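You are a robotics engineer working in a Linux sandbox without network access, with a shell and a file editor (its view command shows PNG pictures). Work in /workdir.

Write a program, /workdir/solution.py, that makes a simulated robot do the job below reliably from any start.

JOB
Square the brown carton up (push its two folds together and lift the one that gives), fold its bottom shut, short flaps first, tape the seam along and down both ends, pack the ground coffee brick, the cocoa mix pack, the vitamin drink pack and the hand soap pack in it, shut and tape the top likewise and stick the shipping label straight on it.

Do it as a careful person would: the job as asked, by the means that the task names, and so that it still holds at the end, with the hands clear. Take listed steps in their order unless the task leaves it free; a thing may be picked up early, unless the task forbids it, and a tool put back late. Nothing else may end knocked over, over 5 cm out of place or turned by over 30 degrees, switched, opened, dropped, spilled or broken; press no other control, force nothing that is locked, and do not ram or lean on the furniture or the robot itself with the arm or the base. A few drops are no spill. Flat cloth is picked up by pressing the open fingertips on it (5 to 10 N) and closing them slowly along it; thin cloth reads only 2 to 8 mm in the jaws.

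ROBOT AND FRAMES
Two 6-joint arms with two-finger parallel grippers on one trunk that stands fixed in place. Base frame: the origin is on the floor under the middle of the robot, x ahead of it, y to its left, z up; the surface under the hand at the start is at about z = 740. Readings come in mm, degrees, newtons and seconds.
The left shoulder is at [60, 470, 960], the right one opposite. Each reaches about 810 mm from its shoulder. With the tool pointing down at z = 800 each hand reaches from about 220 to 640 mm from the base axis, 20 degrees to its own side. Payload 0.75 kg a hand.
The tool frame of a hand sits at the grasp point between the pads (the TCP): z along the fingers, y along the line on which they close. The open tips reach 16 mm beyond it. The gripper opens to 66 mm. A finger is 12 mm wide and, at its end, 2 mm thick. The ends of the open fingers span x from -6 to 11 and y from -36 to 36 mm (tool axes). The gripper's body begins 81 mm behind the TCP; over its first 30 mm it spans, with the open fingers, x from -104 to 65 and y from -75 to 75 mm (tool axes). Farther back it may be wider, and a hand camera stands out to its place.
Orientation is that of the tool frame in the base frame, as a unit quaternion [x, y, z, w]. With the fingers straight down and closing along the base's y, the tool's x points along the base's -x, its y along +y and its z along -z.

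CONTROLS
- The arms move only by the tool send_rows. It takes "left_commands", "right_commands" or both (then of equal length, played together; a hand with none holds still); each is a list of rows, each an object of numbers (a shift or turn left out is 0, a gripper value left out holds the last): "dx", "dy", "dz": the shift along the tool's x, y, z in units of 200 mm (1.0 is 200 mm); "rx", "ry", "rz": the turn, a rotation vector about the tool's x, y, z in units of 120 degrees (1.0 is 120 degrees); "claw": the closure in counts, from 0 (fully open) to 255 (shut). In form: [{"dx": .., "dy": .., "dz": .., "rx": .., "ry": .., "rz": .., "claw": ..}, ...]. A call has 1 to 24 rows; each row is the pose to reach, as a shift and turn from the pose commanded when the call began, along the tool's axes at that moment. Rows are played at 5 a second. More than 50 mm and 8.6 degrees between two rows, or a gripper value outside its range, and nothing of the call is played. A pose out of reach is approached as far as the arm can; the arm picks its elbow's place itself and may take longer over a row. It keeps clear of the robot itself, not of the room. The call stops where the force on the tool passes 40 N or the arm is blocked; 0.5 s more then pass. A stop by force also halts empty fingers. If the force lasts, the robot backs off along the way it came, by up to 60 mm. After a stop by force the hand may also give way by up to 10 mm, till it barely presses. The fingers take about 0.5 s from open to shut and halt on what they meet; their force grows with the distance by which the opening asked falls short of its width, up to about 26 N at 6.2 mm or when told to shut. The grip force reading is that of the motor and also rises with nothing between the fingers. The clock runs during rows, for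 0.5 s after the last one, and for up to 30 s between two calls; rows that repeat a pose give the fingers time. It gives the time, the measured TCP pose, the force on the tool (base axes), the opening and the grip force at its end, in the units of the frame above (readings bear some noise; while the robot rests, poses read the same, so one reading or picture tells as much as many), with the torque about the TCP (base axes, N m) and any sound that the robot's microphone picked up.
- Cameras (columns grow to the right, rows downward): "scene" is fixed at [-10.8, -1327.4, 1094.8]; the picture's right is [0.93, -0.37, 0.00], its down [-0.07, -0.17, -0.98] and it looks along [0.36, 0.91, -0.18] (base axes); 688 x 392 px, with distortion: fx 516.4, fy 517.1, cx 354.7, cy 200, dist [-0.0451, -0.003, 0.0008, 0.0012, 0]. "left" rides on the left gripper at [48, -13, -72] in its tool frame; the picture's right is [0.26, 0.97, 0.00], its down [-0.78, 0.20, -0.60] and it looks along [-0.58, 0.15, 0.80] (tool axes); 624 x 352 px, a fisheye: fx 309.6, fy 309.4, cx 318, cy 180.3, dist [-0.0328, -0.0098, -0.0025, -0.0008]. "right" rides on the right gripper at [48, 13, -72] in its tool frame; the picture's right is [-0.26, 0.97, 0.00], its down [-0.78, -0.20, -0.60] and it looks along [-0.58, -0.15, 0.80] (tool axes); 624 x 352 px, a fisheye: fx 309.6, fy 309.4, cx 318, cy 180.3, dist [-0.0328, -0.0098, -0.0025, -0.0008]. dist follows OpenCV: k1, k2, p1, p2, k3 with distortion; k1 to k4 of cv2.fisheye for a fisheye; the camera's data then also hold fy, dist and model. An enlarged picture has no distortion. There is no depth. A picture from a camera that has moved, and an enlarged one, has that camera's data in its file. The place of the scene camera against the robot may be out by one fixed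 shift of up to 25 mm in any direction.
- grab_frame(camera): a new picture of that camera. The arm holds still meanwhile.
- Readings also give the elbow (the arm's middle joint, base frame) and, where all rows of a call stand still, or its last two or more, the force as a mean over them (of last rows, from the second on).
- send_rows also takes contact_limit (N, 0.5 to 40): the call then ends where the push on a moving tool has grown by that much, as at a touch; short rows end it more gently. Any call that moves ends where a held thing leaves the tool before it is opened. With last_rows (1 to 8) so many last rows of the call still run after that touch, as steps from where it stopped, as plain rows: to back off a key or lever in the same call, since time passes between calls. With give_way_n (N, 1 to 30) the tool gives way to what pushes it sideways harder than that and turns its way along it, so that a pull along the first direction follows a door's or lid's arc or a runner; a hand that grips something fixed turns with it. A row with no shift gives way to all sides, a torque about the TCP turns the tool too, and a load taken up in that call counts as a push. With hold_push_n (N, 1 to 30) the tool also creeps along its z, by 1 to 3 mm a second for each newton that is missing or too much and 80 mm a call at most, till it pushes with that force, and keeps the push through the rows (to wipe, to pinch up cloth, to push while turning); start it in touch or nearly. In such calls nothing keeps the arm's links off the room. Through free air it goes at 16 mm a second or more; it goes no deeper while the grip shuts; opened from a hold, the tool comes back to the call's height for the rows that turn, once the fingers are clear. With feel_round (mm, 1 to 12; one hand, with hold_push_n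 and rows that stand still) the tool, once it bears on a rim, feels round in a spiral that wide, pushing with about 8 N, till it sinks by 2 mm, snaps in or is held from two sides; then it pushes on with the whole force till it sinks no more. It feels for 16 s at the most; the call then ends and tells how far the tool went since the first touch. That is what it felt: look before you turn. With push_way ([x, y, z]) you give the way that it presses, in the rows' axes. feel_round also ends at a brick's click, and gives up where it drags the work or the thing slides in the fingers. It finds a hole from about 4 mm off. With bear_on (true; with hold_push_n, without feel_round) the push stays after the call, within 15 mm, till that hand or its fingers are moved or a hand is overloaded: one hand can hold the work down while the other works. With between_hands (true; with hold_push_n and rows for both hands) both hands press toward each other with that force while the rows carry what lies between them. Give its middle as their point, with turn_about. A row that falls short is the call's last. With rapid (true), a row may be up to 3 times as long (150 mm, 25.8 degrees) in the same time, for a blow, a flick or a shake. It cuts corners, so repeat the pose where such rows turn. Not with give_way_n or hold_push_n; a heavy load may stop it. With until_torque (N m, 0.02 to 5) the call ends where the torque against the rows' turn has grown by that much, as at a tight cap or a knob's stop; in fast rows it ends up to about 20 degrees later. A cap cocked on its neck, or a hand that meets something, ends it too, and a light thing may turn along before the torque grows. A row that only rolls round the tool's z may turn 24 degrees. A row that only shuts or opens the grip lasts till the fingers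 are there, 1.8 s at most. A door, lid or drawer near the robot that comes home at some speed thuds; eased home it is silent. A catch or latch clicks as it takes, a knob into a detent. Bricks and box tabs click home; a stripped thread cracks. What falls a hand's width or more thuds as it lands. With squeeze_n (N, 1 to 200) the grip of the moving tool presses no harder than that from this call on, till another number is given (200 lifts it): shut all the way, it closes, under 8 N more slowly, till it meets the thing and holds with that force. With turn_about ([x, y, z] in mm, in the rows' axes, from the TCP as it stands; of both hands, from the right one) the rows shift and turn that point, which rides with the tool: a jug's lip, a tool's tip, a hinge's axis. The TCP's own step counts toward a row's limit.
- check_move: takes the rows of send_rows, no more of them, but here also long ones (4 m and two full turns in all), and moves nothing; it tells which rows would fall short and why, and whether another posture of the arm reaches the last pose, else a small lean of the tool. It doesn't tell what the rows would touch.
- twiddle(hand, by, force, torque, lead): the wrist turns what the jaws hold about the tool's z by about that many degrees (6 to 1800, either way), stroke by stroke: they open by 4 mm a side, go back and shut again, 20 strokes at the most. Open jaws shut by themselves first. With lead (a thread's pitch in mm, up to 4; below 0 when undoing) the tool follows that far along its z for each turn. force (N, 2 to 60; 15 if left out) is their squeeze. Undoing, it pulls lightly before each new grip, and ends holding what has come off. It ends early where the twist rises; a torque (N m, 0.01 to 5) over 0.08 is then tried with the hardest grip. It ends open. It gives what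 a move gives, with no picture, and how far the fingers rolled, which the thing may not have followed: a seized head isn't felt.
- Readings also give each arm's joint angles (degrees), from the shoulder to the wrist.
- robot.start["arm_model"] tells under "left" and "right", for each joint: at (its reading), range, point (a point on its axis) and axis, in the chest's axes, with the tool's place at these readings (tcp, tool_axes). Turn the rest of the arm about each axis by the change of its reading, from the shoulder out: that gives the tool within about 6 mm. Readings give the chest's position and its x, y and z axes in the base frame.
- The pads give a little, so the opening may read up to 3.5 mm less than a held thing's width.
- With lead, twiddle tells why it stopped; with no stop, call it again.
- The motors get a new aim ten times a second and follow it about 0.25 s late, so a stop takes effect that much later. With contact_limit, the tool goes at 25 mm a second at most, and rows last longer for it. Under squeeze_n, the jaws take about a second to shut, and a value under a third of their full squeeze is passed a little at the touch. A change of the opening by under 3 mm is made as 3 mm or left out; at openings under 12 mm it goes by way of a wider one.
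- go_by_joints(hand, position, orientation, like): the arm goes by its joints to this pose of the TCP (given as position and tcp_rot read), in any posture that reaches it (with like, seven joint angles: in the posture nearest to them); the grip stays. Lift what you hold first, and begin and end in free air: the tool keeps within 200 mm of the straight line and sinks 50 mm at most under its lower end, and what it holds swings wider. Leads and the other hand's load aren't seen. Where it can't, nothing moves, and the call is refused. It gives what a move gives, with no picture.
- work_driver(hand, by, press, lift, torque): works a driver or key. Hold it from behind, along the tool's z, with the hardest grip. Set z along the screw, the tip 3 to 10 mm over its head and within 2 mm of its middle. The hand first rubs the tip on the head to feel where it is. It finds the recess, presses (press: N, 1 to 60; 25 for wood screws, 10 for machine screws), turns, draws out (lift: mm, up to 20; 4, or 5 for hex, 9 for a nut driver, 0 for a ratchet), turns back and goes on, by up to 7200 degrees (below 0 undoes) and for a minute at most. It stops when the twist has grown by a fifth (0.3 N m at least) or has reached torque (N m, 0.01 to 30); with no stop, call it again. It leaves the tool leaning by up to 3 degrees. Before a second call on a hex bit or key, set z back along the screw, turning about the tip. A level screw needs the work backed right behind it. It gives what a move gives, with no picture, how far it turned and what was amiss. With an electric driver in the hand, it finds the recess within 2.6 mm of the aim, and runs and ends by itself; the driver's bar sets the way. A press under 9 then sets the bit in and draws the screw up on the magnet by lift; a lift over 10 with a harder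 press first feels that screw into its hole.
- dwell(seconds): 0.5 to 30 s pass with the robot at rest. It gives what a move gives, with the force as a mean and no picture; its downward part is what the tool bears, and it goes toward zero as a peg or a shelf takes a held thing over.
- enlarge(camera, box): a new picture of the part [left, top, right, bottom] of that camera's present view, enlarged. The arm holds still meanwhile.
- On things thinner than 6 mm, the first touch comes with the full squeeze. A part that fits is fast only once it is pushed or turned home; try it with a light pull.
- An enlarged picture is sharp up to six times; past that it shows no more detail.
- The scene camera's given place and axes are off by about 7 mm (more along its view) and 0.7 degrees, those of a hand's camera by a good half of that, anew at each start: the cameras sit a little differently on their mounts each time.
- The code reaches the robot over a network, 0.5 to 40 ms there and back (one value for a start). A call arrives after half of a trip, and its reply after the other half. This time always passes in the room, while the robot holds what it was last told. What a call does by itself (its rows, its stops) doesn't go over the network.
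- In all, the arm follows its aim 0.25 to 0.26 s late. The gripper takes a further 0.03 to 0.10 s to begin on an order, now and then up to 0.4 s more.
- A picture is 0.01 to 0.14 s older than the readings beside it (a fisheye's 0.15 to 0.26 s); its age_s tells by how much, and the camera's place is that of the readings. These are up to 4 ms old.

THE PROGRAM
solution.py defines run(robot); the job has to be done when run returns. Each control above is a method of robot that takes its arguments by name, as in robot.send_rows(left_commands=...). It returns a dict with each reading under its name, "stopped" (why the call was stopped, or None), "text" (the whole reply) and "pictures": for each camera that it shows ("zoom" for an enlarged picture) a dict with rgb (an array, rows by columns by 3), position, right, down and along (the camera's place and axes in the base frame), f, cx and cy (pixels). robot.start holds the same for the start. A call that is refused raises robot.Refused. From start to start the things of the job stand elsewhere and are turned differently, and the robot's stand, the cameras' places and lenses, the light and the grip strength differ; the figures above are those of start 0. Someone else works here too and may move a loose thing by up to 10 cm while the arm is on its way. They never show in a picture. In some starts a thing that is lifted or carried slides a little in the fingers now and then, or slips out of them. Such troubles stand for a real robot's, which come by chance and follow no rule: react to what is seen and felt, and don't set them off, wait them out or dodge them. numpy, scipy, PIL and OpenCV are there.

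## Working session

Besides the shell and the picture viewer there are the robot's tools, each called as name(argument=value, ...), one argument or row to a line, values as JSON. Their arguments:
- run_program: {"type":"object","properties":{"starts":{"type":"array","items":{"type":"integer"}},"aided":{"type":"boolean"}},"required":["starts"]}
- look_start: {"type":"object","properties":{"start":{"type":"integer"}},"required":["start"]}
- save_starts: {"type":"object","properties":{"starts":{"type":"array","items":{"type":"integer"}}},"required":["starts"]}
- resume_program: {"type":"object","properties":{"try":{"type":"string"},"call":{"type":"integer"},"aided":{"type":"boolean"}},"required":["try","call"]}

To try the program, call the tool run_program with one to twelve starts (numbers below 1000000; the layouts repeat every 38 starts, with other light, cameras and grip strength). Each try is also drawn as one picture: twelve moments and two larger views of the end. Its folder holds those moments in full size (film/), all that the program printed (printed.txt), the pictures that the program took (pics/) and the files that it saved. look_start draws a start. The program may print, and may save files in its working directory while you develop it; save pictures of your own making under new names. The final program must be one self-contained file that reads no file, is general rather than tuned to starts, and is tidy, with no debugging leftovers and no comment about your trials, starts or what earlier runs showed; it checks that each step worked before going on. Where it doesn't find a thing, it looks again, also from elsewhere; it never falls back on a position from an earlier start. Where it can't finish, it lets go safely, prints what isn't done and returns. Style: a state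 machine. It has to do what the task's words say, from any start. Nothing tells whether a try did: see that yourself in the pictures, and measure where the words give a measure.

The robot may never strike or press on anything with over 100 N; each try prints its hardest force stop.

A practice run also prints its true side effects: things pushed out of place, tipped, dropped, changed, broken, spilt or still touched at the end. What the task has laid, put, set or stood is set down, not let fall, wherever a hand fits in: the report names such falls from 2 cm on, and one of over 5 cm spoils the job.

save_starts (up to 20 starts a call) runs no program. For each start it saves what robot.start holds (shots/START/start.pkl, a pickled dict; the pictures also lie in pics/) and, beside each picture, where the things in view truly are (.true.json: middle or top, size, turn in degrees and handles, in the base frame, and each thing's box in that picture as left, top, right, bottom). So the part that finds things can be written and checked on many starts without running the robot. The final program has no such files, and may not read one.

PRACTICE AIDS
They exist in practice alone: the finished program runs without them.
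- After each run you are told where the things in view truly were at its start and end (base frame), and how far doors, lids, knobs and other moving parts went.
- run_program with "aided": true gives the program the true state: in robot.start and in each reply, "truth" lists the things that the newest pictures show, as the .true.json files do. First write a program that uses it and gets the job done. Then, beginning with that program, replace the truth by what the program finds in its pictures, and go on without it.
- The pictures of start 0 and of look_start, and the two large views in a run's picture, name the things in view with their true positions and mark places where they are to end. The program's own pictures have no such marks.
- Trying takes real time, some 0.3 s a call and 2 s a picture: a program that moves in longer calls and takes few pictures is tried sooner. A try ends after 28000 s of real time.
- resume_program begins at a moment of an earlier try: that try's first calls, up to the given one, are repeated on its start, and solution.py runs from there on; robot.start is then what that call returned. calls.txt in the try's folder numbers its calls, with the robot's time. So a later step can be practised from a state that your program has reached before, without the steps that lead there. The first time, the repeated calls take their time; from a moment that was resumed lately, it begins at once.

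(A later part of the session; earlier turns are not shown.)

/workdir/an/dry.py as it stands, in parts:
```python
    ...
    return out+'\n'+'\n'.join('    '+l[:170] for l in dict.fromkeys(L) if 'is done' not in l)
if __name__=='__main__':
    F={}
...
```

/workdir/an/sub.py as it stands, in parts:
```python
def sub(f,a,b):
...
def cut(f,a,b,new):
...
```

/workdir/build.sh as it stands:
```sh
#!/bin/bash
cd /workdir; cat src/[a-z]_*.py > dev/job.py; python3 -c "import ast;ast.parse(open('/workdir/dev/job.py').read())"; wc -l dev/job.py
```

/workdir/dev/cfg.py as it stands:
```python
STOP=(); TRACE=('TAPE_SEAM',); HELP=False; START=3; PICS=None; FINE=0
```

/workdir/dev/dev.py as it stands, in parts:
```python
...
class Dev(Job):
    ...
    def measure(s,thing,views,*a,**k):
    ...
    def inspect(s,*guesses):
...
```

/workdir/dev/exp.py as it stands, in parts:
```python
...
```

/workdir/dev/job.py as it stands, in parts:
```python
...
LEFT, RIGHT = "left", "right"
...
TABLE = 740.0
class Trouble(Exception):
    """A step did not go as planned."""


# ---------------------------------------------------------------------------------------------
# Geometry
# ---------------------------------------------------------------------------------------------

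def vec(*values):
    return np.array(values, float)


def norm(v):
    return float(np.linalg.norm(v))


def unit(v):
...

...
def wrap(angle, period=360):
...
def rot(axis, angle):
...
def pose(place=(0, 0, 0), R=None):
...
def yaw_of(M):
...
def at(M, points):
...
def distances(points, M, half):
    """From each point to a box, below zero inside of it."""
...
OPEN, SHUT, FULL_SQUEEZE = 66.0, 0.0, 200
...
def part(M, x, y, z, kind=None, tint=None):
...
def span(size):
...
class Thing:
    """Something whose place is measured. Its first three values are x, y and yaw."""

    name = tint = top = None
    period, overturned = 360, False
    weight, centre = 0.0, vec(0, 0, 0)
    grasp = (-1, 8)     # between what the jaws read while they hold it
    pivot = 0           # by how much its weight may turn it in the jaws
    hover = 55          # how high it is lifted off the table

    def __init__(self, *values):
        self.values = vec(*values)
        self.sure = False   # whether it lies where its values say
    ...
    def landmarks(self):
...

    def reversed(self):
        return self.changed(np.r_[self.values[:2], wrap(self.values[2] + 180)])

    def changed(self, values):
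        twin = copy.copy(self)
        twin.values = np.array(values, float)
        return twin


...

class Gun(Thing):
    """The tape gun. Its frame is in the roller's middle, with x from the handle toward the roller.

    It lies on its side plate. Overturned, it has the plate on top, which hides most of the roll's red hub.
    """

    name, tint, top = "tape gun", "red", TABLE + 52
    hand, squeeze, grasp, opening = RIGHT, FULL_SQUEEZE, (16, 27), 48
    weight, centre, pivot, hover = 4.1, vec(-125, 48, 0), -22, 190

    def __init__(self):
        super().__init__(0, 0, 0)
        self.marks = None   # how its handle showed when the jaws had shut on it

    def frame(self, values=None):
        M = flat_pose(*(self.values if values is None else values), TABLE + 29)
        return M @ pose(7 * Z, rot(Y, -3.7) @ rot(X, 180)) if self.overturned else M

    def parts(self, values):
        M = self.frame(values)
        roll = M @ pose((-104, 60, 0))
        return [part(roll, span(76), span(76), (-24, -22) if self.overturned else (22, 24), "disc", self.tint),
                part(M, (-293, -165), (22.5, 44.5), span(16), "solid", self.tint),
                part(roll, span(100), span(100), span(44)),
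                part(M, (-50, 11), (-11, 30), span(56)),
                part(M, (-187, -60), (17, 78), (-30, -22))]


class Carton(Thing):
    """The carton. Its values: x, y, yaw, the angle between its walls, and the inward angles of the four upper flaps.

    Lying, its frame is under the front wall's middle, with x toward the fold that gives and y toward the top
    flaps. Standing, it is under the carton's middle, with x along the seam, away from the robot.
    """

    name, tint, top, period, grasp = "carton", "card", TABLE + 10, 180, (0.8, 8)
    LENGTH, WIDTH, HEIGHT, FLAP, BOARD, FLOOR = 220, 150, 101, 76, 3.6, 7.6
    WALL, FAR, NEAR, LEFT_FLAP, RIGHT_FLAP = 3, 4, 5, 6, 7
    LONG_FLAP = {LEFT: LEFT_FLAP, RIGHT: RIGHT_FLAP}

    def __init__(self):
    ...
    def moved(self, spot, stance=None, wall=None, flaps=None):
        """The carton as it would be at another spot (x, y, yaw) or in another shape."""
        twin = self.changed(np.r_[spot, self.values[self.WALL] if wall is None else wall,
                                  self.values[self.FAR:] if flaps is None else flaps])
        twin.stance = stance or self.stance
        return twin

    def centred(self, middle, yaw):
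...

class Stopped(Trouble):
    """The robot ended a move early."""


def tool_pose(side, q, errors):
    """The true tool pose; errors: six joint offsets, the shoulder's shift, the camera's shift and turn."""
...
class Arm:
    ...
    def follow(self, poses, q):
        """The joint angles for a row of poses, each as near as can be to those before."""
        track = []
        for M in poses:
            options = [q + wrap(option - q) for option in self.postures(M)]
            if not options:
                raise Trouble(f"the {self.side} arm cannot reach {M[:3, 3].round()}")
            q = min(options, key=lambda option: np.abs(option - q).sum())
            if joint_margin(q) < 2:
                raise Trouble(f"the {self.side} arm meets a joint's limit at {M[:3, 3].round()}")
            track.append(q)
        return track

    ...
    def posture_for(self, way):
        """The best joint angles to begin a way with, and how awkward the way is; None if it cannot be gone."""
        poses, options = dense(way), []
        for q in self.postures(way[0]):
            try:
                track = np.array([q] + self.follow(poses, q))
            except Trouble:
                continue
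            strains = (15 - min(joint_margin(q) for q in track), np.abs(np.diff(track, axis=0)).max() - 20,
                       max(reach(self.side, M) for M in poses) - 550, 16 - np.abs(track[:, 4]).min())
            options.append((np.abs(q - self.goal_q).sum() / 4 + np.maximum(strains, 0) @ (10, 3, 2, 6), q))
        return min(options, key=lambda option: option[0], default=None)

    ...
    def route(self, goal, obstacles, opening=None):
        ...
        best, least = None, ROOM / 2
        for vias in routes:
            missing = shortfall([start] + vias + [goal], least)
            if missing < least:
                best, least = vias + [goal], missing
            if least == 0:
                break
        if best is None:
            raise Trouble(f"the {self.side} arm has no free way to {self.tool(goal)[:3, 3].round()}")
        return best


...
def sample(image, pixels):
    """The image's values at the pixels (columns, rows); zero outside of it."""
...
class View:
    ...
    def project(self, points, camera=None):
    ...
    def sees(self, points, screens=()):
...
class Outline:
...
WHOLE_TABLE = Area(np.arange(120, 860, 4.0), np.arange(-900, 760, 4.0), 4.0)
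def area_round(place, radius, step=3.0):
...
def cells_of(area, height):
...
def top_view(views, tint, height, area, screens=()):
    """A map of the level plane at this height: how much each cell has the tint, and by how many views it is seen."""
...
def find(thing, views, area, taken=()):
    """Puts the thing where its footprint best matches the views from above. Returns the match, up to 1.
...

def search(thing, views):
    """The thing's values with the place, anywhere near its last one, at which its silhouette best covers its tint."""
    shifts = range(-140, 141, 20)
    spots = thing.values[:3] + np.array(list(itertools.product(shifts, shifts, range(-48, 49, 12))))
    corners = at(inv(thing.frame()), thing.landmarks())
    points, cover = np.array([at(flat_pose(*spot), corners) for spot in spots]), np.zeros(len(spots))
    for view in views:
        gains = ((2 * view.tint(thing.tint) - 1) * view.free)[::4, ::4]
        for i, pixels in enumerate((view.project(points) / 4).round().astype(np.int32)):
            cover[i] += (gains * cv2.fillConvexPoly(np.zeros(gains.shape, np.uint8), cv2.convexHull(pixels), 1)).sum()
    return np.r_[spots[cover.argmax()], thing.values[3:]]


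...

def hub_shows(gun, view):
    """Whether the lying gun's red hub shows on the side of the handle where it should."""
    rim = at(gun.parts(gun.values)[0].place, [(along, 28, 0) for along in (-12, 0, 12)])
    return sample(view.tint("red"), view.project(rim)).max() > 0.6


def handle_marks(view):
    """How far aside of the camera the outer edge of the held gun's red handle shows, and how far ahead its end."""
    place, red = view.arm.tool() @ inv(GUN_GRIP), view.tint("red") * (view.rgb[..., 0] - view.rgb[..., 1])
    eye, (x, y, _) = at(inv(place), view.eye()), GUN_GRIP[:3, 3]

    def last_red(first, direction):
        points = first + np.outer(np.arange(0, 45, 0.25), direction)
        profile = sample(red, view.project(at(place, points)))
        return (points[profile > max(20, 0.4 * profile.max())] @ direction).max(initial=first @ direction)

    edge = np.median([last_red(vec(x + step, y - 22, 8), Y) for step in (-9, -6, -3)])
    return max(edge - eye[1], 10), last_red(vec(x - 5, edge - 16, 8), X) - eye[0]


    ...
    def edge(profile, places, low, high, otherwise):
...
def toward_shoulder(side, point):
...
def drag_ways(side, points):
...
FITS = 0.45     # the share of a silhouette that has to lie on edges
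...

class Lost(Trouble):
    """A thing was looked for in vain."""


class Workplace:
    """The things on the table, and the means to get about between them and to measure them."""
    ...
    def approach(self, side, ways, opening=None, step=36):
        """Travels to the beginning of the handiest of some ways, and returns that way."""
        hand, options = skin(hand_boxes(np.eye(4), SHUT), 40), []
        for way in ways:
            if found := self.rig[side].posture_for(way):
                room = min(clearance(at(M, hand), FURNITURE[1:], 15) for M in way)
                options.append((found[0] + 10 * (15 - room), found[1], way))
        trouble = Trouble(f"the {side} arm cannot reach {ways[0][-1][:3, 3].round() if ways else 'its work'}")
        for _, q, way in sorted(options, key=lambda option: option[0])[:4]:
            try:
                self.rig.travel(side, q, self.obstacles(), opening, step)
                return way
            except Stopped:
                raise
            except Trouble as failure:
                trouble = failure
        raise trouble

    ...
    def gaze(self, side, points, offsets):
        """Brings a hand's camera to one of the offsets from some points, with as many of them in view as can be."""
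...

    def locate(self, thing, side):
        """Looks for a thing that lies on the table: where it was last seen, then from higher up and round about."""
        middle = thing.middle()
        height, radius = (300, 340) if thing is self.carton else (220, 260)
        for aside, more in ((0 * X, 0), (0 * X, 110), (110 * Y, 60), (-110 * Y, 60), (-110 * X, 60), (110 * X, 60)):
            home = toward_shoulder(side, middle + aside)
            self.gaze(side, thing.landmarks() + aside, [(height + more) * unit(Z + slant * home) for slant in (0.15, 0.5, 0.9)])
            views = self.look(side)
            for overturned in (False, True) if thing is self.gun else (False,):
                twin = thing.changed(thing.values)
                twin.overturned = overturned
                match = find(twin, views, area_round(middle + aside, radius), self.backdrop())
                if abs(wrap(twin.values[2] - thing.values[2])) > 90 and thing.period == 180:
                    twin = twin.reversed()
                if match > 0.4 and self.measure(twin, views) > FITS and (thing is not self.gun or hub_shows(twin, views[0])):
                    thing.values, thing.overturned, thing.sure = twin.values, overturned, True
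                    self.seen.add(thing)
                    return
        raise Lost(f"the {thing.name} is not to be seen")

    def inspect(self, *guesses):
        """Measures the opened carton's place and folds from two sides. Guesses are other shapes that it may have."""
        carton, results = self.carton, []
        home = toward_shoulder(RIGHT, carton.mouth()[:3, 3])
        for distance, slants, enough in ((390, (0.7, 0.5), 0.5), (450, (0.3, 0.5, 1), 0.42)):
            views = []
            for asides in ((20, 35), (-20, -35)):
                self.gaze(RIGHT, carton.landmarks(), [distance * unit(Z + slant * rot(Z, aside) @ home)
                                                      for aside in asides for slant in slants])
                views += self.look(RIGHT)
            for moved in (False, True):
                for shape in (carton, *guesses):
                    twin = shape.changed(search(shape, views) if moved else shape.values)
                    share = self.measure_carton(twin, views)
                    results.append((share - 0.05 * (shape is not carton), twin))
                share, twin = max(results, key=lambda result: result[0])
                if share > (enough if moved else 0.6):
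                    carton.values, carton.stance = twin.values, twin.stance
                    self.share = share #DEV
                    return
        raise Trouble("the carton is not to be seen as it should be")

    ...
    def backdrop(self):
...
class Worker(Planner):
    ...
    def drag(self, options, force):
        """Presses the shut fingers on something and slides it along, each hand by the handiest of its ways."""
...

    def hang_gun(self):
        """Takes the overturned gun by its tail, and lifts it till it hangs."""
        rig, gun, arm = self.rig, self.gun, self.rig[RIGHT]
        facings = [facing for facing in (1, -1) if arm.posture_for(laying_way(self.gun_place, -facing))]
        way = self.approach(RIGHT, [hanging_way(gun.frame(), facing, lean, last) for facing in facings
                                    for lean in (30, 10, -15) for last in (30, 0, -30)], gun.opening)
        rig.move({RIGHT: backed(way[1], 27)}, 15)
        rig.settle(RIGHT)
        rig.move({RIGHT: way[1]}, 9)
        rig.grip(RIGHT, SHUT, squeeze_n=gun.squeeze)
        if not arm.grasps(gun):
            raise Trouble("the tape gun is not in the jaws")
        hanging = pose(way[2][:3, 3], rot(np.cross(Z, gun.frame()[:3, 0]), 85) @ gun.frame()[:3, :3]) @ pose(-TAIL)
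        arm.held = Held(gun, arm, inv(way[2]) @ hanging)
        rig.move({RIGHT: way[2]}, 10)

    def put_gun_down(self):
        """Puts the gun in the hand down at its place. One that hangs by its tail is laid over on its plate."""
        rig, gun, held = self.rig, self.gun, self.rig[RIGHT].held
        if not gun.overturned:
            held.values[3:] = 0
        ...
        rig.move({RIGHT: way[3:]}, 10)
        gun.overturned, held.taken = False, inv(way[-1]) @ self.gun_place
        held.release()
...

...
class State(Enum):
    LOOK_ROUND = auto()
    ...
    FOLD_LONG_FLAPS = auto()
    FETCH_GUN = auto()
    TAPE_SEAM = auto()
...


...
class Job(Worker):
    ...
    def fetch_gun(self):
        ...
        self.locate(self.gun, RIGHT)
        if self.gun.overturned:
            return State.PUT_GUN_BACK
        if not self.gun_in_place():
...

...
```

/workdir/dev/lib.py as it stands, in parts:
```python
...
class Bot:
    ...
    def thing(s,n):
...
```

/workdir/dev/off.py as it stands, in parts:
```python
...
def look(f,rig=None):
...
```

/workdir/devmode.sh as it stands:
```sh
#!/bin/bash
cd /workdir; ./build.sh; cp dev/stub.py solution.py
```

```bash
cd /workdir && ls runs/124_start77/ && ls runs/124_start77/looks | tail -12 && ls runs/124_start77/ck | tail -8 && cat an/tc.py an/off.py && cat dev/dev.py
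```

```text
calls.txt
ck
film
film.png
looks
out.txt
pics
printed.txt
solution.py
0746.pkl
0749.pkl
0752.pkl
0756.pkl
0759.pkl
0762.pkl
0765.pkl
0769.pkl
0779.pkl
0807.pkl
0810.pkl
0813.pkl
0717_PUT_GUN_BACK_t1252.pkl
0719_RECOVER_t1262.pkl
0725_PUT_GUN_BACK_t1270.pkl
0743_CHECK_TAPE_t1301.pkl
0759_CLEAR_WAY_t1332.pkl
0769_FETCH_LABEL_t1344.pkl
0774_STICK_LABEL_t1357.pkl
0791_PRESS_LABEL_t1388.pkl
import sys; sys.path.insert(0,'/workdir/dev')
from off import *
ims=[]
for a in sys.argv[2:]:
    r,n=a.split('@'); j,T,V=look(f'runs/{r}/looks/{int(n):04d}.pkl'); im=V[0].rgb.astype(np.uint8).copy(); cv2.putText(im,a,(5,15),0,.5,(0,255,0)); ims.append(im)
sheet(ims,int(sys.argv[1]))cat: an/off.py: No such file or directory
```

```bash
cd /workdir && cat dev/off.py dev/dev.py; ls runs/124_start77/looks | tail -22 | head -12; python3 an/tc.py 3 124_start77@728 124_start77@731 124_start77@734 124_start77@737 124_start77@740 124_start77@743
```

```text
"""offline helpers"""
import sys; sys.path.insert(0,'/workdir/dev')
from draw import *
import dev, pickle, glob, time, os
np.set_printoptions(precision=1,suppress=True,linewidth=190)
def look(f,rig=None):
    b,meta=pickle.load(open(f,'rb')); j,truth=pickle.loads(b); d=os.path.dirname(os.path.dirname(f)); V=[]
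    if rig is not None:
        for k in SIDES: rig[k].q=j.rig[k].q; rig[k].width=j.rig[k].width; rig[k].opening=j.rig[k].opening; rig[k].held=j.rig[k].held
    for m in meta:
        V.append(View(dict(m,rgb=cv2.imdecode(m['png'],1)),rig or j.rig,m['side']))
    return j,truth,V
def survey(d,n=8):
    F=sorted(glob.glob(f'/workdir/runs/{d}/looks/*.pkl'))[:n]; j,T,V=look(F[0])
    for f in F[1:]: _,T,v=look(f,j.rig); V+=v
    for k in SIDES: j.rig[k].card=card_chroma([v for v in V if v.arm.side==k])
    return j,T,V
from dev import true_place, i_
from exp import *
import cfg
def true_place(T,t):
    if isinstance(t,Pack): a=T[t.name]; return vec(*a['centre'][:2],a['yaw'])
    if isinstance(t,Carton): a=T['brown carton']; return vec(*a['centre'][:2],a['yaw'])
    if isinstance(t,(Feeder,Label)): a=T['shipping label']; return vec(*a['centre'][:2],a['yaw']+90)
    a=T['red tape gun']; return vec(*at(flat_pose(*a['centre'][:2],a['yaw']),[142,-51,0])[:2],a['yaw'])
def i_(v): return str(np.round(v).astype(int).tolist()).replace(' ','')
class DevRig(Rig):
    def send(s,steps,options):
        n=len(next(iter(steps.values()))); k=getattr(cfg,'FINE',0) or n
        for i in range(0,n,k):
            try: Rig.send(s,{a:b[i:i+k] for a,b in steps.items()},options)
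            finally: DevRig.job.trace(steps)
class Dev(Job):
    def say(s,*a): print(f'  {s.rig.robot.n}',*a,flush=True)
    def look(s,*sides):
        spy=s.rig.robot; V=Job.look(s,*sides)
        meta=[dict(side=v.arm.side,png=cv2.imencode('.png',spy.pics[v.arm.side]['rgb'])[1],f=v.focus[0],fy=v.focus[1],cx=v.middle[0],cy=v.middle[1],dist=v.distortion[-2::-1]) for i,v in enumerate(V)]
        os.makedirs('looks',exist_ok=True); pickle.dump((snapshot(s),meta),open(f'looks/{spy.n:04d}.pkl','wb')); return V
    def measure(s,thing,views,*a,**k):
        v0=thing.values.copy(); ok=Job.measure(s,thing,views,*a,**k); T=s.rig.robot.truth; e=''
        try:
            if isinstance(thing,Held): e='err'+i_(at(thing.frame(),at(inv(thing.thing.frame()),thing.thing.middle()))-T[thing.name.replace('tape gun','red tape gun')]['centre'])
            elif isinstance(thing,Carton) and s.carton.stance!='flat': return ok
            else: d=thing.values[:3]-true_place(T,thing); d[2]=wrap(d[2],180); e='err'+i_(d)
        except KeyError: pass
        s.say('see',thing.name[:6],('' if ok>FITS else 'BAD ')+'%d/%d'%s.support,i_(thing.values),'by',i_(thing.values-v0),e); return ok
    def true_carton(s):
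        T=s.rig.robot.truth; a=T.get('brown carton')
        if not a: return ''
        o=f"T{i_(a['centre'])} yaw {a['yaw']:.0f} tilt {a['tilt']:.0f} "
        o+=' '.join(f"{n.split()[2][0]}{n.split()[3][0].upper()}{v['now']:.0f}" for n,v in sorted(T.items()) if 'now' in v and n.startswith('brown') and abs(v['now'])>.9 and ('wall' not in n or 'left' in n))
        return o
    def zoom(s,P,w=getattr(cfg,"W",80),name=None):
        spy=s.rig.robot; c=pickle.load(open(f'/workdir/shots/{cfg.START}/start.pkl','rb'))['pictures']['scene']; d=P-c['position']; z=d@c['along']
        x,y=c['cx']+c['f']*(d@c['right'])/z,c['cy']+c['f']*(d@c['down'])/z
        r=spy.robot.enlarge(camera='scene',box=[int(x-w/2),int(y-w*.4),int(x+w/2),int(y+w*.4)]); spy.n+=1
        cv2.imwrite(f'v_{name or spy.n}.png',r['pictures']['zoom']['rgb'][...,::-1])
    def trace(s,steps):
        spy=s.rig.robot
        if s.state.name not in cfg.TRACE: return
        if cfg.PICS and (P:=cfg.PICS(s,steps)) is not None: s.zoom(P)
        F=inv(s.carton.frame() if s.carton.lies() else s.carton.mouth()); o=''
        for k in steps: a=s.rig[k]; o+=f"{k[0]}{i_(at(F@a.tool(),END))} lag{i_(F[:3,:3]@a.lag())} F{i_(F[:3,:3]@a.force)} w{a.width:.0f} "
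        h=s.rig[RIGHT].held
        if h and h.name=='tape gun' and s.state.name!='TAPE_SEAM':
            t=spy.truth['red tape gun']; M=inv(s.rig[RIGHT].tool()); c,hd=at(M,t['centre']),at(M,t['handles'][0]); d=unit((c-hd)*(1,0,1))
            s.say('roller gun z %.0f tilt %d'%(t['centre'][2],t['tilt']),'pivot %.0f along %.0f depth %.0f'%(np.degrees(np.arctan2(d[2],d[0]))-30,-hd@d,hd[0]*d[2]-hd[2]*d[0]),'y %.0f %.0f'%(c[1],hd[1]),'w',s.rig[RIGHT].width,'g',i_(10*M[:3,:3]@-Z),'red tape gun' in spy.fresh); return
        if h and h.name=='tape gun' and RIGHT in steps:
            t=spy.truth['red tape gun']; G=h.frame(); c=at(G,[-142,51,0]); e=unit(vec(*t['centre'])-t['handles'][0]); a=unit(c-at(G,[-235,34,0]))
            R=turn_matrix(np.degrees(np.cross(a,e))); tr0=vec(*t['centre'])+R@(G[:3,3]-c)
            rl=min(np.arange(-25,25,.5),key=lambda r:abs(np.degrees(np.arccos((rot(e,r)@R@G[:3,2])[2]))-t['tilt'])+abs(r)*.02+abs(wrap(yaw_of(pose(R=rot(e,r)@R@G[:3,:3]))-t['yaw']))*.3*abs((R@G[:3,0])[:2]@(R@G[:3,0])[:2]))
            R=rot(e,rl)@R; tr=vec(*t['centre'])+R@(G[:3,3]-c)
            tv=s.true_values(); C=s.carton.moved(tv[:3]).mouth(); Ft=inv(C); ar=s.rig[RIGHT]
            s.say('roller',i_(at(F,G[:3,3])),'true',i_(at(Ft,tr)),'tilt %.0f'%np.degrees(np.arctan2(-(R@G[:3,0])[2],(Ft[:3,:3]@R@G[:3,0])[0])),'lag',i_(F[:3,:3]@ar.lag()),'w%.1f'%ar.width,'roll',rl,'axis',i_(57*(Ft[:3,:3]@R@G[:3,2])[::2]),'box',i_(np.r_[at(F,C[:3,3])[:2],tv[2]-s.carton.values[2],spy.truth['brown carton']['centre'][2]%100])); return
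        if s.state.name=='STOW_PACK':
            h=s.rig[LEFT].held
            if not h: return
            t=spy.truth[h.name]; tv=s.true_values(); C=s.carton.moved(tv[:3]).frame(); a=s.rig[LEFT]
            s.say('pack',i_(at(inv(s.carton.frame()),h.middle())),'true',i_(at(inv(C),t['centre'])),'tilt',t['tilt'],'yaw',int(wrap(t['yaw']-tv[2],180)),'lag',i_(a.lag()),'F',i_(a.force),'box',i_(tv)); return
        if 'LABEL' in s.state.name:
            t=spy.truth['shipping label']; tv=s.true_values(); L=s.carton.moved(tv[:3]).label_place()
            s.say(o,'label',i_(at(inv(L),t['centre'])),'yaw %.0f tilt %.0f'%(wrap(t['yaw']+90-tv[2],180),t['tilt']),i_(np.array(t['foot_top_z'])-L[2,3]),'box',i_(tv[:3])); return
        s.say(o,s.true_carton())
    def step(s):
        DevRig.job=s; s.rig.__class__=DevRig
        spy=s.rig.robot; os.makedirs('ck',exist_ok=True); open(f'ck/{spy.n:04d}_{s.state.name}_t{spy.clock:.0f}.pkl','wb').write(snapshot(s))
        print(f'{spy.n} t={spy.clock:.0f} {s.state.name}',flush=True)
        if s.state.name in cfg.STOP and spy.n!=s.first: raise SystemError('stop')
        return Job.step(s)
    def true_values(s):
        T=s.rig.robot.truth; a=T['brown carton']; c=s.carton; th=T['brown carton left wall']['now']
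        if c.lies(): return np.r_[a['centre'][:2],a['yaw'],th,0,0,0,0]
        end='top' if c.stance=='upright' else 'bottom'; yaw=wrap(a['yaw'],180); th=180-th if end=='top' else th; sn,cs=sincos(th)
        mid=vec(*a['centre'])-rot(Z,yaw)@vec(75*cs,75*sn+1.8,0); names=('right','left','front','back') if end=='top' else ('left','right','front','back')
        return np.r_[mid[:2],yaw,th,[T.get(f'brown carton {n} {end} flap',{'now':np.nan})['now'] for n in names]]
    def inspect(s,*guesses):
        Job.inspect(s,*guesses); t=s.true_values(); e=np.nan_to_num(s.carton.values-t); e[2]=wrap(e[2],180)
        s.say('insp %.2f'%s.share,s.carton.stance[:5],i_(s.carton.values),'err',i_(e),'' if s.rig.robot.truth['brown carton']['tilt'] in (0,90) else 'tilt %s'%s.rig.robot.truth['brown carton']['tilt'])
def load_ck(f):
    j,truth=pickle.load(open(f,'rb'))
    nm=f.split('/')[-1][5:].split('_t')[0]
    if '/ck/' in f and nm in State.__members__: j.state=State[nm]
    class R: start=pickle.load(open('/workdir/shots/0/start.pkl','rb'))
    n=Job(R)
    for a,b in [(j,n),(j.rig,n.rig)]+list(zip(j.things(),n.things()))+[(j.rig[k],n.rig[k]) for k in SIDES]:
        for k,v in b.__dict__.items(): a.__dict__.setdefault(k,v)
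    if j.packing_spot is None and j.closing_spot is not None:
        keep=j.closing_spot,j.squaring_spot; j.choose_spots(); j.closing_spot,j.squaring_spot=keep
    return j,truth
def run(robot):
    if robot.start.get('clock',0)>0:
        def d(f):
            if abs(int(f.split('_t')[-1][:-4])-robot.start['clock'])>4: return 1e9
            j=pickle.load(open(f,'rb'))[0]; return round(sum(norm(j.rig[k].reported[:3,3]-robot.start[k+'_position']) for k in SIDES),1) if 'left_position' in robot.start else 0
        f=min(sorted(glob.glob('/workdir/runs/*/ck/*'),reverse=True),key=d); j,truth=load_ck(f); print(d(f),end=' ')
        if d(f)>8: raise Exception('no checkpoint')
        print('from',f); j.rig.robot=Spy(robot,int(f.split('/')[-1][:4]),truth); j.visits.clear()
    else: j=Dev(Spy(robot))
    j.first=j.rig.robot.n
    try: j.run()
    except SystemError: pass
import trial
if hasattr(trial,'patch'): trial.patch(Dev)
def halt(*a,**k): raise SystemError('halt')
for n in getattr(cfg,'HALT',()): setattr(Dev,n,halt)
0674.pkl
0677.pkl
0680.pkl
0691.pkl
0728.pkl
0731.pkl
0734.pkl
0737.pkl
0740.pkl
0743.pkl
0746.pkl
0749.pkl
```

View /workdir/pics/s.png

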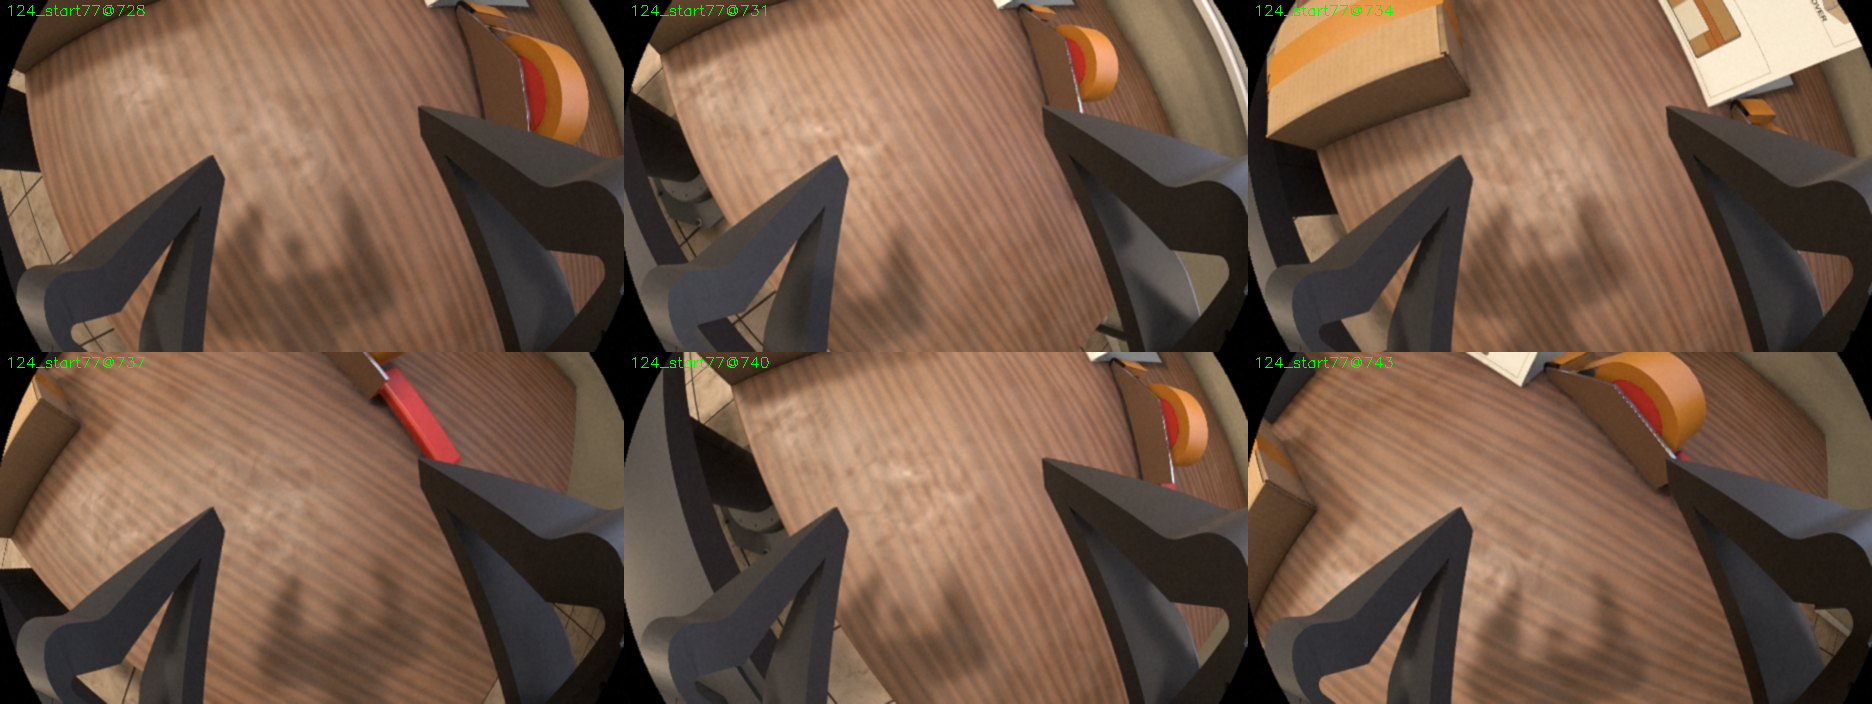

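```bash
cd /workdir && cat > an/edge.py <<'EOF'
import sys; sys.path.insert(0,'/workdir/dev')
from off import *
for n in (728,731,734,737,740,743):
    j,T,V=look(f'runs/124_start77/looks/{n:04d}.pkl')
    if n==728: print(T['red tape gun']); print('believed',j.gun.values,'place',j.gun_place[:3,3],yaw_of(j.gun_place),'leaflet',[(b[0][:3,3].round(),b[1]) for b in j.leaflet])
    print(n,V[0].eye())
EOF
python3 an/edge.py; grep -n -B12 -A8 'left the tool' runs/124_start77/out.txt | cut -c1-170 | tail -30; grep -h 'left the tool' runs/1[2-3]*/out.txt | cut -d: -f1 | sort | uniq -c
```

```text
{'name': 'red tape gun', 'centre': [682.0, -484.0, 786.0], 'size': [307.0, 125.0, 58.0], 'yaw': 66.0, 'tilt': 90, 'foot_top_z': [706.0, 865.0], 'handles': [[646.0, -567.0, 758.0]]}
believed [ 639.1 -311.8   49.1] place [ 662.2 -614.2  769. ] -0.2200674778170052 leaflet [(array([ 838., -356.,  858.]), array([ 75.,  50., 165.])), (array([ 826., -272.,  858.]), array([ 75.,  50., 165.])), (array([ 846., -188.,  858.]), array([ 75.,  50., 165.])), (array([ 866., -104.,  858.]), array([ 75.,  50., 165.])), (array([890., -20., 858.]), array([ 75.,  50., 165.])), (array([906.,  64., 858.]), array([ 75.,  50., 165.]))]
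728 [ 464.4 -409.6  993.5]
731 [ 353.1 -426.9 1069.4]
734 [ 457.2 -307.  1054.7]
737 [ 455.7 -511.8 1053.7]
740 [ 345.7 -412.7 1053.2]
743 [ 485.3 -421.3 1028.1]
139-460 t=820 CHECK_PACKS
140-  466 insp 0.79 uprig [337,49,-9,92,-1,-3,-31,-39] err [0,1,0,0,-1,-3,1,-3] 
141-   inside [1.1 0.  0.  0. ]
142-470 t=833 FETCH_PACK
143-  473 see cocoa  40/44 [418,285,-178] by [0,1,2] err[0,2,0]
144-  476 see cocoa  50/59 [418,284,-179] by [0,0,0] err[0,1,-1]
145-480 t=845 STOW_PACK
--
236-  711 roller [-111,-3,-41] true [-127,-8,-54] tilt 39 lag [4,-1,2] w23.1 box [2,-4,0,92]
237-   ! 712 heard: snap, rip, rip
238-  712 roller [-109,-2,0] true [-127,-10,-14] tilt 39 lag [5,-1,0] w23.1 box [2,-4,0,92]
239-   ! 713 heard: rip, snap, rip
240-  713 roller [-109,-5,-41] true [-127,-14,-56] tilt 39 lag [6,-3,2] w23.5 box [2,-4,0,92]
241-   ! 714 heard: snap
242-  714 roller [-112,1,-44] true [-134,-8,-52] tilt 61 lag [3,0,2] w23.5 box [2,-4,0,92]
243-  715 roller [-149,-1,80] true [-158,7,76] tilt 51 lag [0,-1,0] w22.1 box [2,-4,0,92]
244-  716 l[19,77,67] lag[-1,-1,4] F[0,-1,-2] w0  T[382,4,792] yaw -17 tilt 90 bB90 bT90 fB90 fT90 lB90 lT90 lW88 rB90 rT90
245-  717 l[-66,460,216] lag[2,-1,5] F[4,0,2] w0  T[382,4,792] yaw -17 tilt 90 bB90 bT90 fB90 fT90 lB90 lT90 lW88 rB90 rT90
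246-717 t=1252 PUT_GUN_BACK
247-   ! 719 heard: thud
248:   ! 719 stopped in row 16 (right hand): the held thing left the tool; the commanded pose is now the measured one
249:PUT_GUN_BACK: stopped in row 16 (right hand): the held thing left the tool; the commanded pose is now the measured one
250-719 t=1262 RECOVER
251-725 t=1270 PUT_GUN_BACK
252-  731 see tape g BAD 4/13 [602,-665,228] by [1,-9,-7] err[-184,-290,-18]
253-  737 see tape g BAD 6/21 [721,-303,66] by [-14,7,6] err[-65,72,0]
254-the tape gun is not to be seen
255-743 t=1301 CHECK_TAPE
256-  749 insp 0.78 uprig [362,-69,-17,92,90,90,90,90] err [0,1,0,0,0,0,0,0] 
257-   gains [63 60 59]
      1    ! 109 stopped in row 6 (left hand)
      1    ! 116 stopped in row 6 (left hand)
      1    ! 162 stopped in row 6 (left hand)
      1    ! 349 stopped in row 7 (right hand)
      1    ! 388 stopped in row 15 (right hand)
      1    ! 436 stopped in row 6 (left hand)
      1    ! 454 stopped in row 6 (left hand)
      1    ! 47 stopped in row 6 (left hand)
      1    ! 495 stopped in row 6 (left hand)
      1    ! 496 stopped in row 6 (left hand)
      1    ! 521 stopped in row 6 (left hand)
      1    ! 68 stopped in row 5 (left hand)
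      1    ! 680 stopped in row 4 (right hand)
      1    ! 685 stopped in row 23 (right hand)
      1    ! 686 stopped in row 5 (left hand)
      1    ! 70 stopped in row 6 (left hand)
      1    ! 719 stopped in row 16 (right hand)
      1    ! 89 stopped in row 5 (left hand)
      1    ! 91 stopped in row 12 (left hand)
      5 FETCH_PACK
      8 MAKE_ROOM
      4 PUT_GUN_BACK
      1 STOW_PACK
      1 TAPE_SEAM
```

```bash
cd /workdir && cat an/sub.py && python3 - <<'EOF'
import sys; sys.path.insert(0,'an')
from sub import *
sub('a','''    """A step did not go as planned."""
''','''    """A step did not go as planned."""


class NoWay(Trouble):
    """An arm cannot get to where it is wanted."""


class Stopped(Trouble):
    """The robot ended a move early."""


class Lost(Trouble):
    """A thing was looked for in vain."""
''')
sub('c','''class Stopped(Trouble):
    """The robot ended a move early."""


''','')
sub('f','''class Lost(Trouble):
    """A thing was looked for in vain."""


''','')
sub('c','raise Trouble(f"the {self.side} arm cannot reach','raise NoWay(f"the {self.side} arm cannot reach')
sub('c','raise Trouble(f"the {self.side} arm meets','raise NoWay(f"the {self.side} arm meets')
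sub('c','raise Trouble(f"the {self.side} arm has no free','raise NoWay(f"the {self.side} arm has no free')
sub('c','''            except Trouble:
                continue
''','''            except NoWay:
                continue
''')
sub('f','''trouble = Trouble(f"the {side} arm cannot reach''','''trouble = NoWay(f"the {side} arm cannot reach''')
sub('f','''            except Stopped:
                raise
            except Trouble as failure:
''','''            except NoWay as failure:
''')
sub('b','period, overturned = 360, False','period, stance = 360, "lying"')
sub('b','''    def reversed(self):
        return self.changed(np.r_[self.values[:2], wrap(self.values[2] + 180)])
''','''    def guises(self):
        """Copies of it in each stance in which it may be found on the table."""
        return [self.changed(self.values)]

    def reversed(self):
        return self.changed(np.r_[self.values[:2], wrap(self.values[2] + 180)])
''')
sub('b','''    def changed(self, values):
        twin = copy.copy(self)
        twin.values = np.array(values, float)
        return twin
''','''    def changed(self, values, stance=None):
        twin = copy.copy(self)
        twin.values, twin.stance = np.array(values, float), stance or self.stance
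        return twin
''')
sub('b','''        twin = self.changed(np.r_[spot, self.values[self.WALL] if wall is None else wall,
                                  self.values[self.FAR:] if flaps is None else flaps])
        twin.stance = stance or self.stance
        return twin
''','''        return self.changed(np.r_[spot, self.values[self.WALL] if wall is None else wall,
                                  self.values[self.FAR:] if flaps is None else flaps], stance)
''')
cut('b','class Gun(Thing):','class Carton(Thing):','''class Gun(Thing):
    """The tape gun. Its frame is in the roller's middle, with x from the handle toward the roller.

    It lies on its side plate. After a fall it may have the plate on top, or stand on the plate's edge.
    """

    name, tint = "tape gun", "red"
    hand, squeeze, grasp, opening = RIGHT, FULL_SQUEEZE, (16, 27), 48
    weight, centre, pivot, hover = 4.1, vec(-125, 48, 0), -22, 190
    STANCES = {"lying": pose(29 * Z), "overturned": pose(36 * Z, rot(Y, -3.7) @ rot(X, 180)),
               "on edge": pose(11 * Z, rot(Y, -6.5) @ rot(X, 90))}
    ROLL = pose((-104, 60, 0))

    def __init__(self):
        super().__init__(0, 0, 0)
        self.marks = None   # how its handle showed when the jaws had shut on it

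    @property
    def top(self):
        return TABLE + (29 if self.stance == "on edge" else 52)

    def frame(self, values=None):
        return super().frame(values) @ self.STANCES[self.stance]

    def parts(self, values):
        M = self.frame(values)
        roll, hub = M @ self.ROLL, (-24, -22) if self.stance == "overturned" else (22, 24)
        return [part(roll, span(76), span(76), hub, None if self.stance == "on edge" else "disc", self.tint),
                part(M, (-293, -165), (22.5, 44.5), span(16), "solid", self.tint),
                part(roll, span(100), span(100), span(44)),
                part(M, (-50, 11), (-11, 30), span(56)),
                part(M, (-187, -60), (17, 78), (-30, -22))]

    def guises(self):
        return [self.changed(self.values, stance) for stance in self.STANCES]

    def reversed(self):
        """The gun with its head at the other end of its handle."""
        handle = self.parts(self.values)[1].place[:2, 3]
        return self.changed(np.r_[2 * handle - self.values[:2], wrap(self.values[2] + 180)])


''')
cut('d','def hub_shows(gun, view):','def handle_marks(view):','''def roll_shows(gun, view):
    """Whether the gun's roll shows where it should: its red hub beside the handle, or, on edge, its tape on top."""
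    if gun.stance == "on edge":
        top = [rot(Z, angle) @ vec(0, 50, across) for angle in (-25, 0, 25) for across in (-8, 8)]
        return sample(view.tint("tape"), view.project(at(gun.frame() @ Gun.ROLL, top))).min() > 0.6
    rim = at(gun.parts(gun.values)[0].place, [(along, 28, 0) for along in (-12, 0, 12)])
    return sample(view.tint("red"), view.project(rim)).max() > 0.6


''')
sub('d','''def search(thing, views):''','''def glimpse(thing, views, taken):
    """The place on the table, outside of the boxes that are taken, at which most of the thing's tint has shown."""
    cells = cells_of(WHOLE_TABLE, TABLE + 10)
    shares = sum(top_view([view], thing.tint, thing.top, WHOLE_TABLE)[0] for view in views)
    shares *= np.all([distances(cells, *b) > 0 for b in taken], 0)
    return cells.reshape(-1, 3)[cv2.GaussianBlur(shares, (0, 0), 8).argmax()]


def search(thing, views):''')
cut('f','    def locate(self, thing, side):','    def inspect(self','''    def locate(self, thing, side):
        """Looks for a thing on the table: where it was last seen, round about, and where its colour has shown."""
        middle, views = thing.middle(), []
        height, radius = (300, 340) if thing is self.carton else (220, 260)

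        def viewpoints():
            yield from ((0 * X, 0), (0 * X, 110), (110 * Y, 60), (-110 * Y, 60), (-110 * X, 60), (110 * X, 60))
            for rise in (110, 60, 0) if views else ():
                yield (glimpse(thing, views, self.backdrop()) - middle) * (1, 1, 0), rise

        for aside, more in viewpoints():
            home = toward_shoulder(side, middle + aside)
            offsets = [(height + more) * unit(Z + slant * home) for slant in (0.15, 0.5, 0.9)]
            with contextlib.suppress(NoWay):
                self.gaze(side, thing.landmarks() + aside, offsets)
                views += self.look(side)
                if twin := self.recognise(thing, views[-1], area_round(middle + aside, radius)):
                    thing.values, thing.stance, thing.sure = twin.values, twin.stance, True
                    self.seen.add(thing)
                    return
        raise Lost(f"the {thing.name} is not to be seen")

    def recognise(self, thing, view, area):
        """A copy of the thing as the view shows it within an area; None if it does not show there."""
        for twin in thing.guises():
            if find(twin, [view], area, self.backdrop()) < 0.4:
                continue
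            turned = thing.period == 180 and abs(wrap(twin.values[2] - thing.values[2])) > 90
            if turned or twin.stance == "on edge" and not roll_shows(twin, view):
                twin = twin.reversed()
            if self.measure(twin, [view]) > FITS and (thing is not self.gun or roll_shows(twin, view)):
                return twin
        return None

''')
sub('h','''    def hang_gun(self):''','''    def topple_gun(self):
        """Pushes the gun that stands on edge over onto its plate."""
        gun, roll = self.gun, self.gun.frame() @ Gun.ROLL
        self.drag({RIGHT: drag_ways(RIGHT, at(roll, [(0, 25, 52), (0, 25, -45)]))}, 0)
        gun.stance, gun.values[:2] = "lying", gun.values[:2] - 40 * roll[:2, 2]

    def hang_gun(self):''')
sub('h','if not gun.overturned:','if gun.stance == "lying":')
sub('h','gun.overturned, held.taken = False,','gun.stance, held.taken = "lying",')
sub('i','''        if self.gun.overturned:
            return State.PUT_GUN_BACK''','''        if self.gun.stance != "lying":
            return State.PUT_GUN_BACK''')
sub('i','''        if self.gun.overturned:
            self.hang_gun()''','''        if self.gun.stance == "on edge":
            self.topple_gun()
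        elif self.gun.stance == "overturned":
            self.hang_gun()''')
EOF
grep -n 'overturned\|hub_shows' src/*.py dev/dev.py dev/exp.py | cut -c1-140; ./devmode.sh; echo built
```

```text
def sub(f,a,b):
    f='/workdir/src/'+[x for x in __import__('os').listdir('/workdir/src') if x.startswith(f)][0]
    s=open(f).read(); assert s.count(a)==1,(f,a,s.count(a)); open(f,'w').write(s.replace(a,b))
def cut(f,a,b,new):
    f='/workdir/src/'+[x for x in __import__('os').listdir('/workdir/src') if x.startswith(f)][0]
    s=open(f).read(); assert s.count(a)==1,(f,a,s.count(a)); i=s.index(a); j=s.index(b,i+1) if b else len(s); open(f,'w').write(s[:i]+new+s[j:])
src/b_things.py:139:    STANCES = {"lying": pose(29 * Z), "overturned": pose(36 * Z, rot(Y, -3.7) @ rot(X, 180)),
src/b_things.py:156:        roll, hub = M @ self.ROLL, (-24, -22) if self.stance == "overturned" else (22, 24)
src/h_skills.py:99:        """Takes the overturned gun by its tail, and lifts it till it hangs."""
src/i_job.py:244:        elif self.gun.stance == "overturned":
2936 dev/job.py
built
```

```bash
cd /workdir && cat > an/edge.py <<'EOF'
import sys; sys.path.insert(0,'/workdir/dev')
from off import *
from multiprocessing import Pool
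def one(f):
    j,T,V=look(f)
    if j.state.name not in ('FETCH_GUN','PUT_GUN_BACK') or V[0].arm.side!='right' or j.rig[RIGHT].held: return None
    t=T['red tape gun']; c=vec(*t['centre'])
    if not V[0].sees(c[None])[0] and 'start77' not in f: return None
    g=j.gun; g.stance='lying'
    Gun.guises=lambda s:[s.changed(s.values,'on edge')]
    j.__class__=Job
    r=j.recognise(g,V[0],area_round(c,260))
    return f,r is not None,t['tilt'],None if r is None else (r.values, r.middle()-c)
if __name__=='__main__':
    V=[]
    for n in (728,731,734,737,740,743):
        j,T,v=look(f'runs/124_start77/looks/{n:04d}.pkl'); V+=v; j.gun.stance='lying'
        print(n,glimpse(j.gun,V,j.backdrop()))
    F=sorted(glob.glob('runs/134_*/looks/*.pkl')+glob.glob('runs/124_start77/looks/*.pkl')+glob.glob('runs/121*/looks/*.pkl'))
    R=[r for r in Pool(6).map(one,F) if r]
    print(len(R),[r for r in R if r[1]])
EOF
nproc; time python3 an/edge.py
```

```text
2
728 [ 716. -432.  750.]
731 [ 712. -436.  750.]
734 [ 712. -436.  750.]
737 [ 712. -440.  750.]
740 [ 712. -440.  750.]
743 [ 712. -440.  750.]
73 [('runs/124_start77/looks/0263.pkl', True, 0, (array([ 669. , -576.8,    0.3]), array([  7.1, -11. ,  25.3]))), ('runs/134_start20/looks/0658.pkl', True, 0, (array([ 651.1, -437.6,   34.4]), array([ 5.5, -3.5, 25.3]))), ('runs/134_start20/looks/0740.pkl', True, 0, (array([ 650. , -437.4,   34.8]), array([ 5.1, -3.2, 25.3]))), ('runs/134_start21/looks/0627.pkl', True, 0, (array([ 618.4, -542.8,    4.7]), array([-11.3, -10.5,  25.3]))), ('runs/134_start22/looks/0427.pkl', True, 0, (array([ 659.1, -631.1,   -4.5]), array([  1.3, -16. ,  25.3]))), ('runs/134_start22/looks/0716.pkl', True, 0, (array([ 646. , -629.7,   -4.3]), array([-11.8, -14.9,  25.3]))), ('runs/134_start23/looks/0283.pkl',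 True, 0, (array([ 589.2, -613.4,   10.2]), array([12.2, -2.6, 25.3]))), ('runs/134_start23/looks/0378.pkl', True, 0, (array([ 584. , -618.4,    8.2]), array([10.9, -2.7, 25.3]))), ('runs/134_start24/looks/0326.pkl', True, 0, (array([ 592.7, -567.6,    6.2]), array([ 7.6, -0.3, 25.3]))), ('runs/134_start24/looks/0713.pkl', True, 0, (array([ 591. , -568.6,    5.9]), array([ 8.8, -1.8, 25.3]))), ('runs/134_start26/looks/0609.pkl', True, 0, (array([ 617.5, -391.2,   18.1]), array([ 6.6, -4.9, 25.3]))), ('runs/134_start26/looks/0679.pkl', True, 0, (array([ 623.7, -390. ,   18.1]), array([ 6.9, -4.7, 25.3]))), ('runs/134_start26/looks/0710.pkl', True, 0, (array([ 623.1, -389.9,   18.2]), array([ 6.4, -4.7, 25.3]))), ('runs/134_start26/looks/0790.pkl', True, 0, (array([ 636.7, -386.5,   17.6]), array([17.4, -0.9, 25.3]))), ('runs/134_start27/looks/0237.pkl', True, 0, (array([ 618.8, -405.6,    6.1]), array([-0.3, -4. , 25.3]))), ('runs/134_start27/looks/0716.pkl', True, 0, (array([ 613.1, -356.8,   21.6]), array([16.8, -1.8, 25.3])))]
real	1m9.733s
user	2m14.667s
sys	0m0.708s
```

```bash
cd /workdir && echo "STOP=('CLEAR_WAY',); TRACE=(); HELP=False; START=3; PICS=None; FINE=0" > dev/cfg.py && cat dev/stub.py
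```

```text
import sys
sys.path.insert(0,'/workdir/dev')
def run(robot):
    import exp, contextlib, traceback
    with open('out.txt','w') as f, contextlib.redirect_stdout(f):
        try: exp.run(robot)
        except Exception: print(traceback.format_exc()[-900:])
```

```bash
cd /workdir && python3 - <<'EOF'
import sys; sys.path.insert(0,'an')
from sub import *
cut('f','''                if twin := self.recognise(''','    def inspect(self','''                for twin in thing.guises(unlikely=len(views) > 3):
                    if self.recognise(twin, views[-1], area_round(middle + aside, radius)):
                        thing.values, thing.stance, thing.sure = twin.values, twin.stance, True
                        self.seen.add(thing)
                        return
        raise Lost(f"the {thing.name} is not to be seen")

    def recognise(self, thing, view, area):
        """Puts a thing where the view shows it within an area. Returns whether it is really there."""
        last_yaw = thing.values[2]
        if find(thing, [view], area, self.backdrop()) < 0.4:
            return False
        turned = thing.period == 180 and abs(wrap(thing.values[2] - last_yaw)) > 90
        if turned or thing.stance == "on edge" and not roll_shows(thing, view):
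            thing.values = thing.reversed().values
        return self.measure(thing, [view]) > FITS and (not isinstance(thing, Gun) or roll_shows(thing, view))

''')
sub('b','''    def guises(self):
        """Copies of it in each stance in which it may be found on the table."""''','''    def guises(self, unlikely):
        """Copies of it in the stances in which it may be found on the table, with or without the unlikely ones."""''')
sub('b','''    def guises(self):
        return [self.changed(self.values, stance) for stance in self.STANCES]''','''    def guises(self, unlikely):
        return [self.changed(self.values, stance) for stance in self.STANCES if unlikely or stance != "on edge"]''')
EOF
./devmode.sh
```

```text
2935 dev/job.py
```

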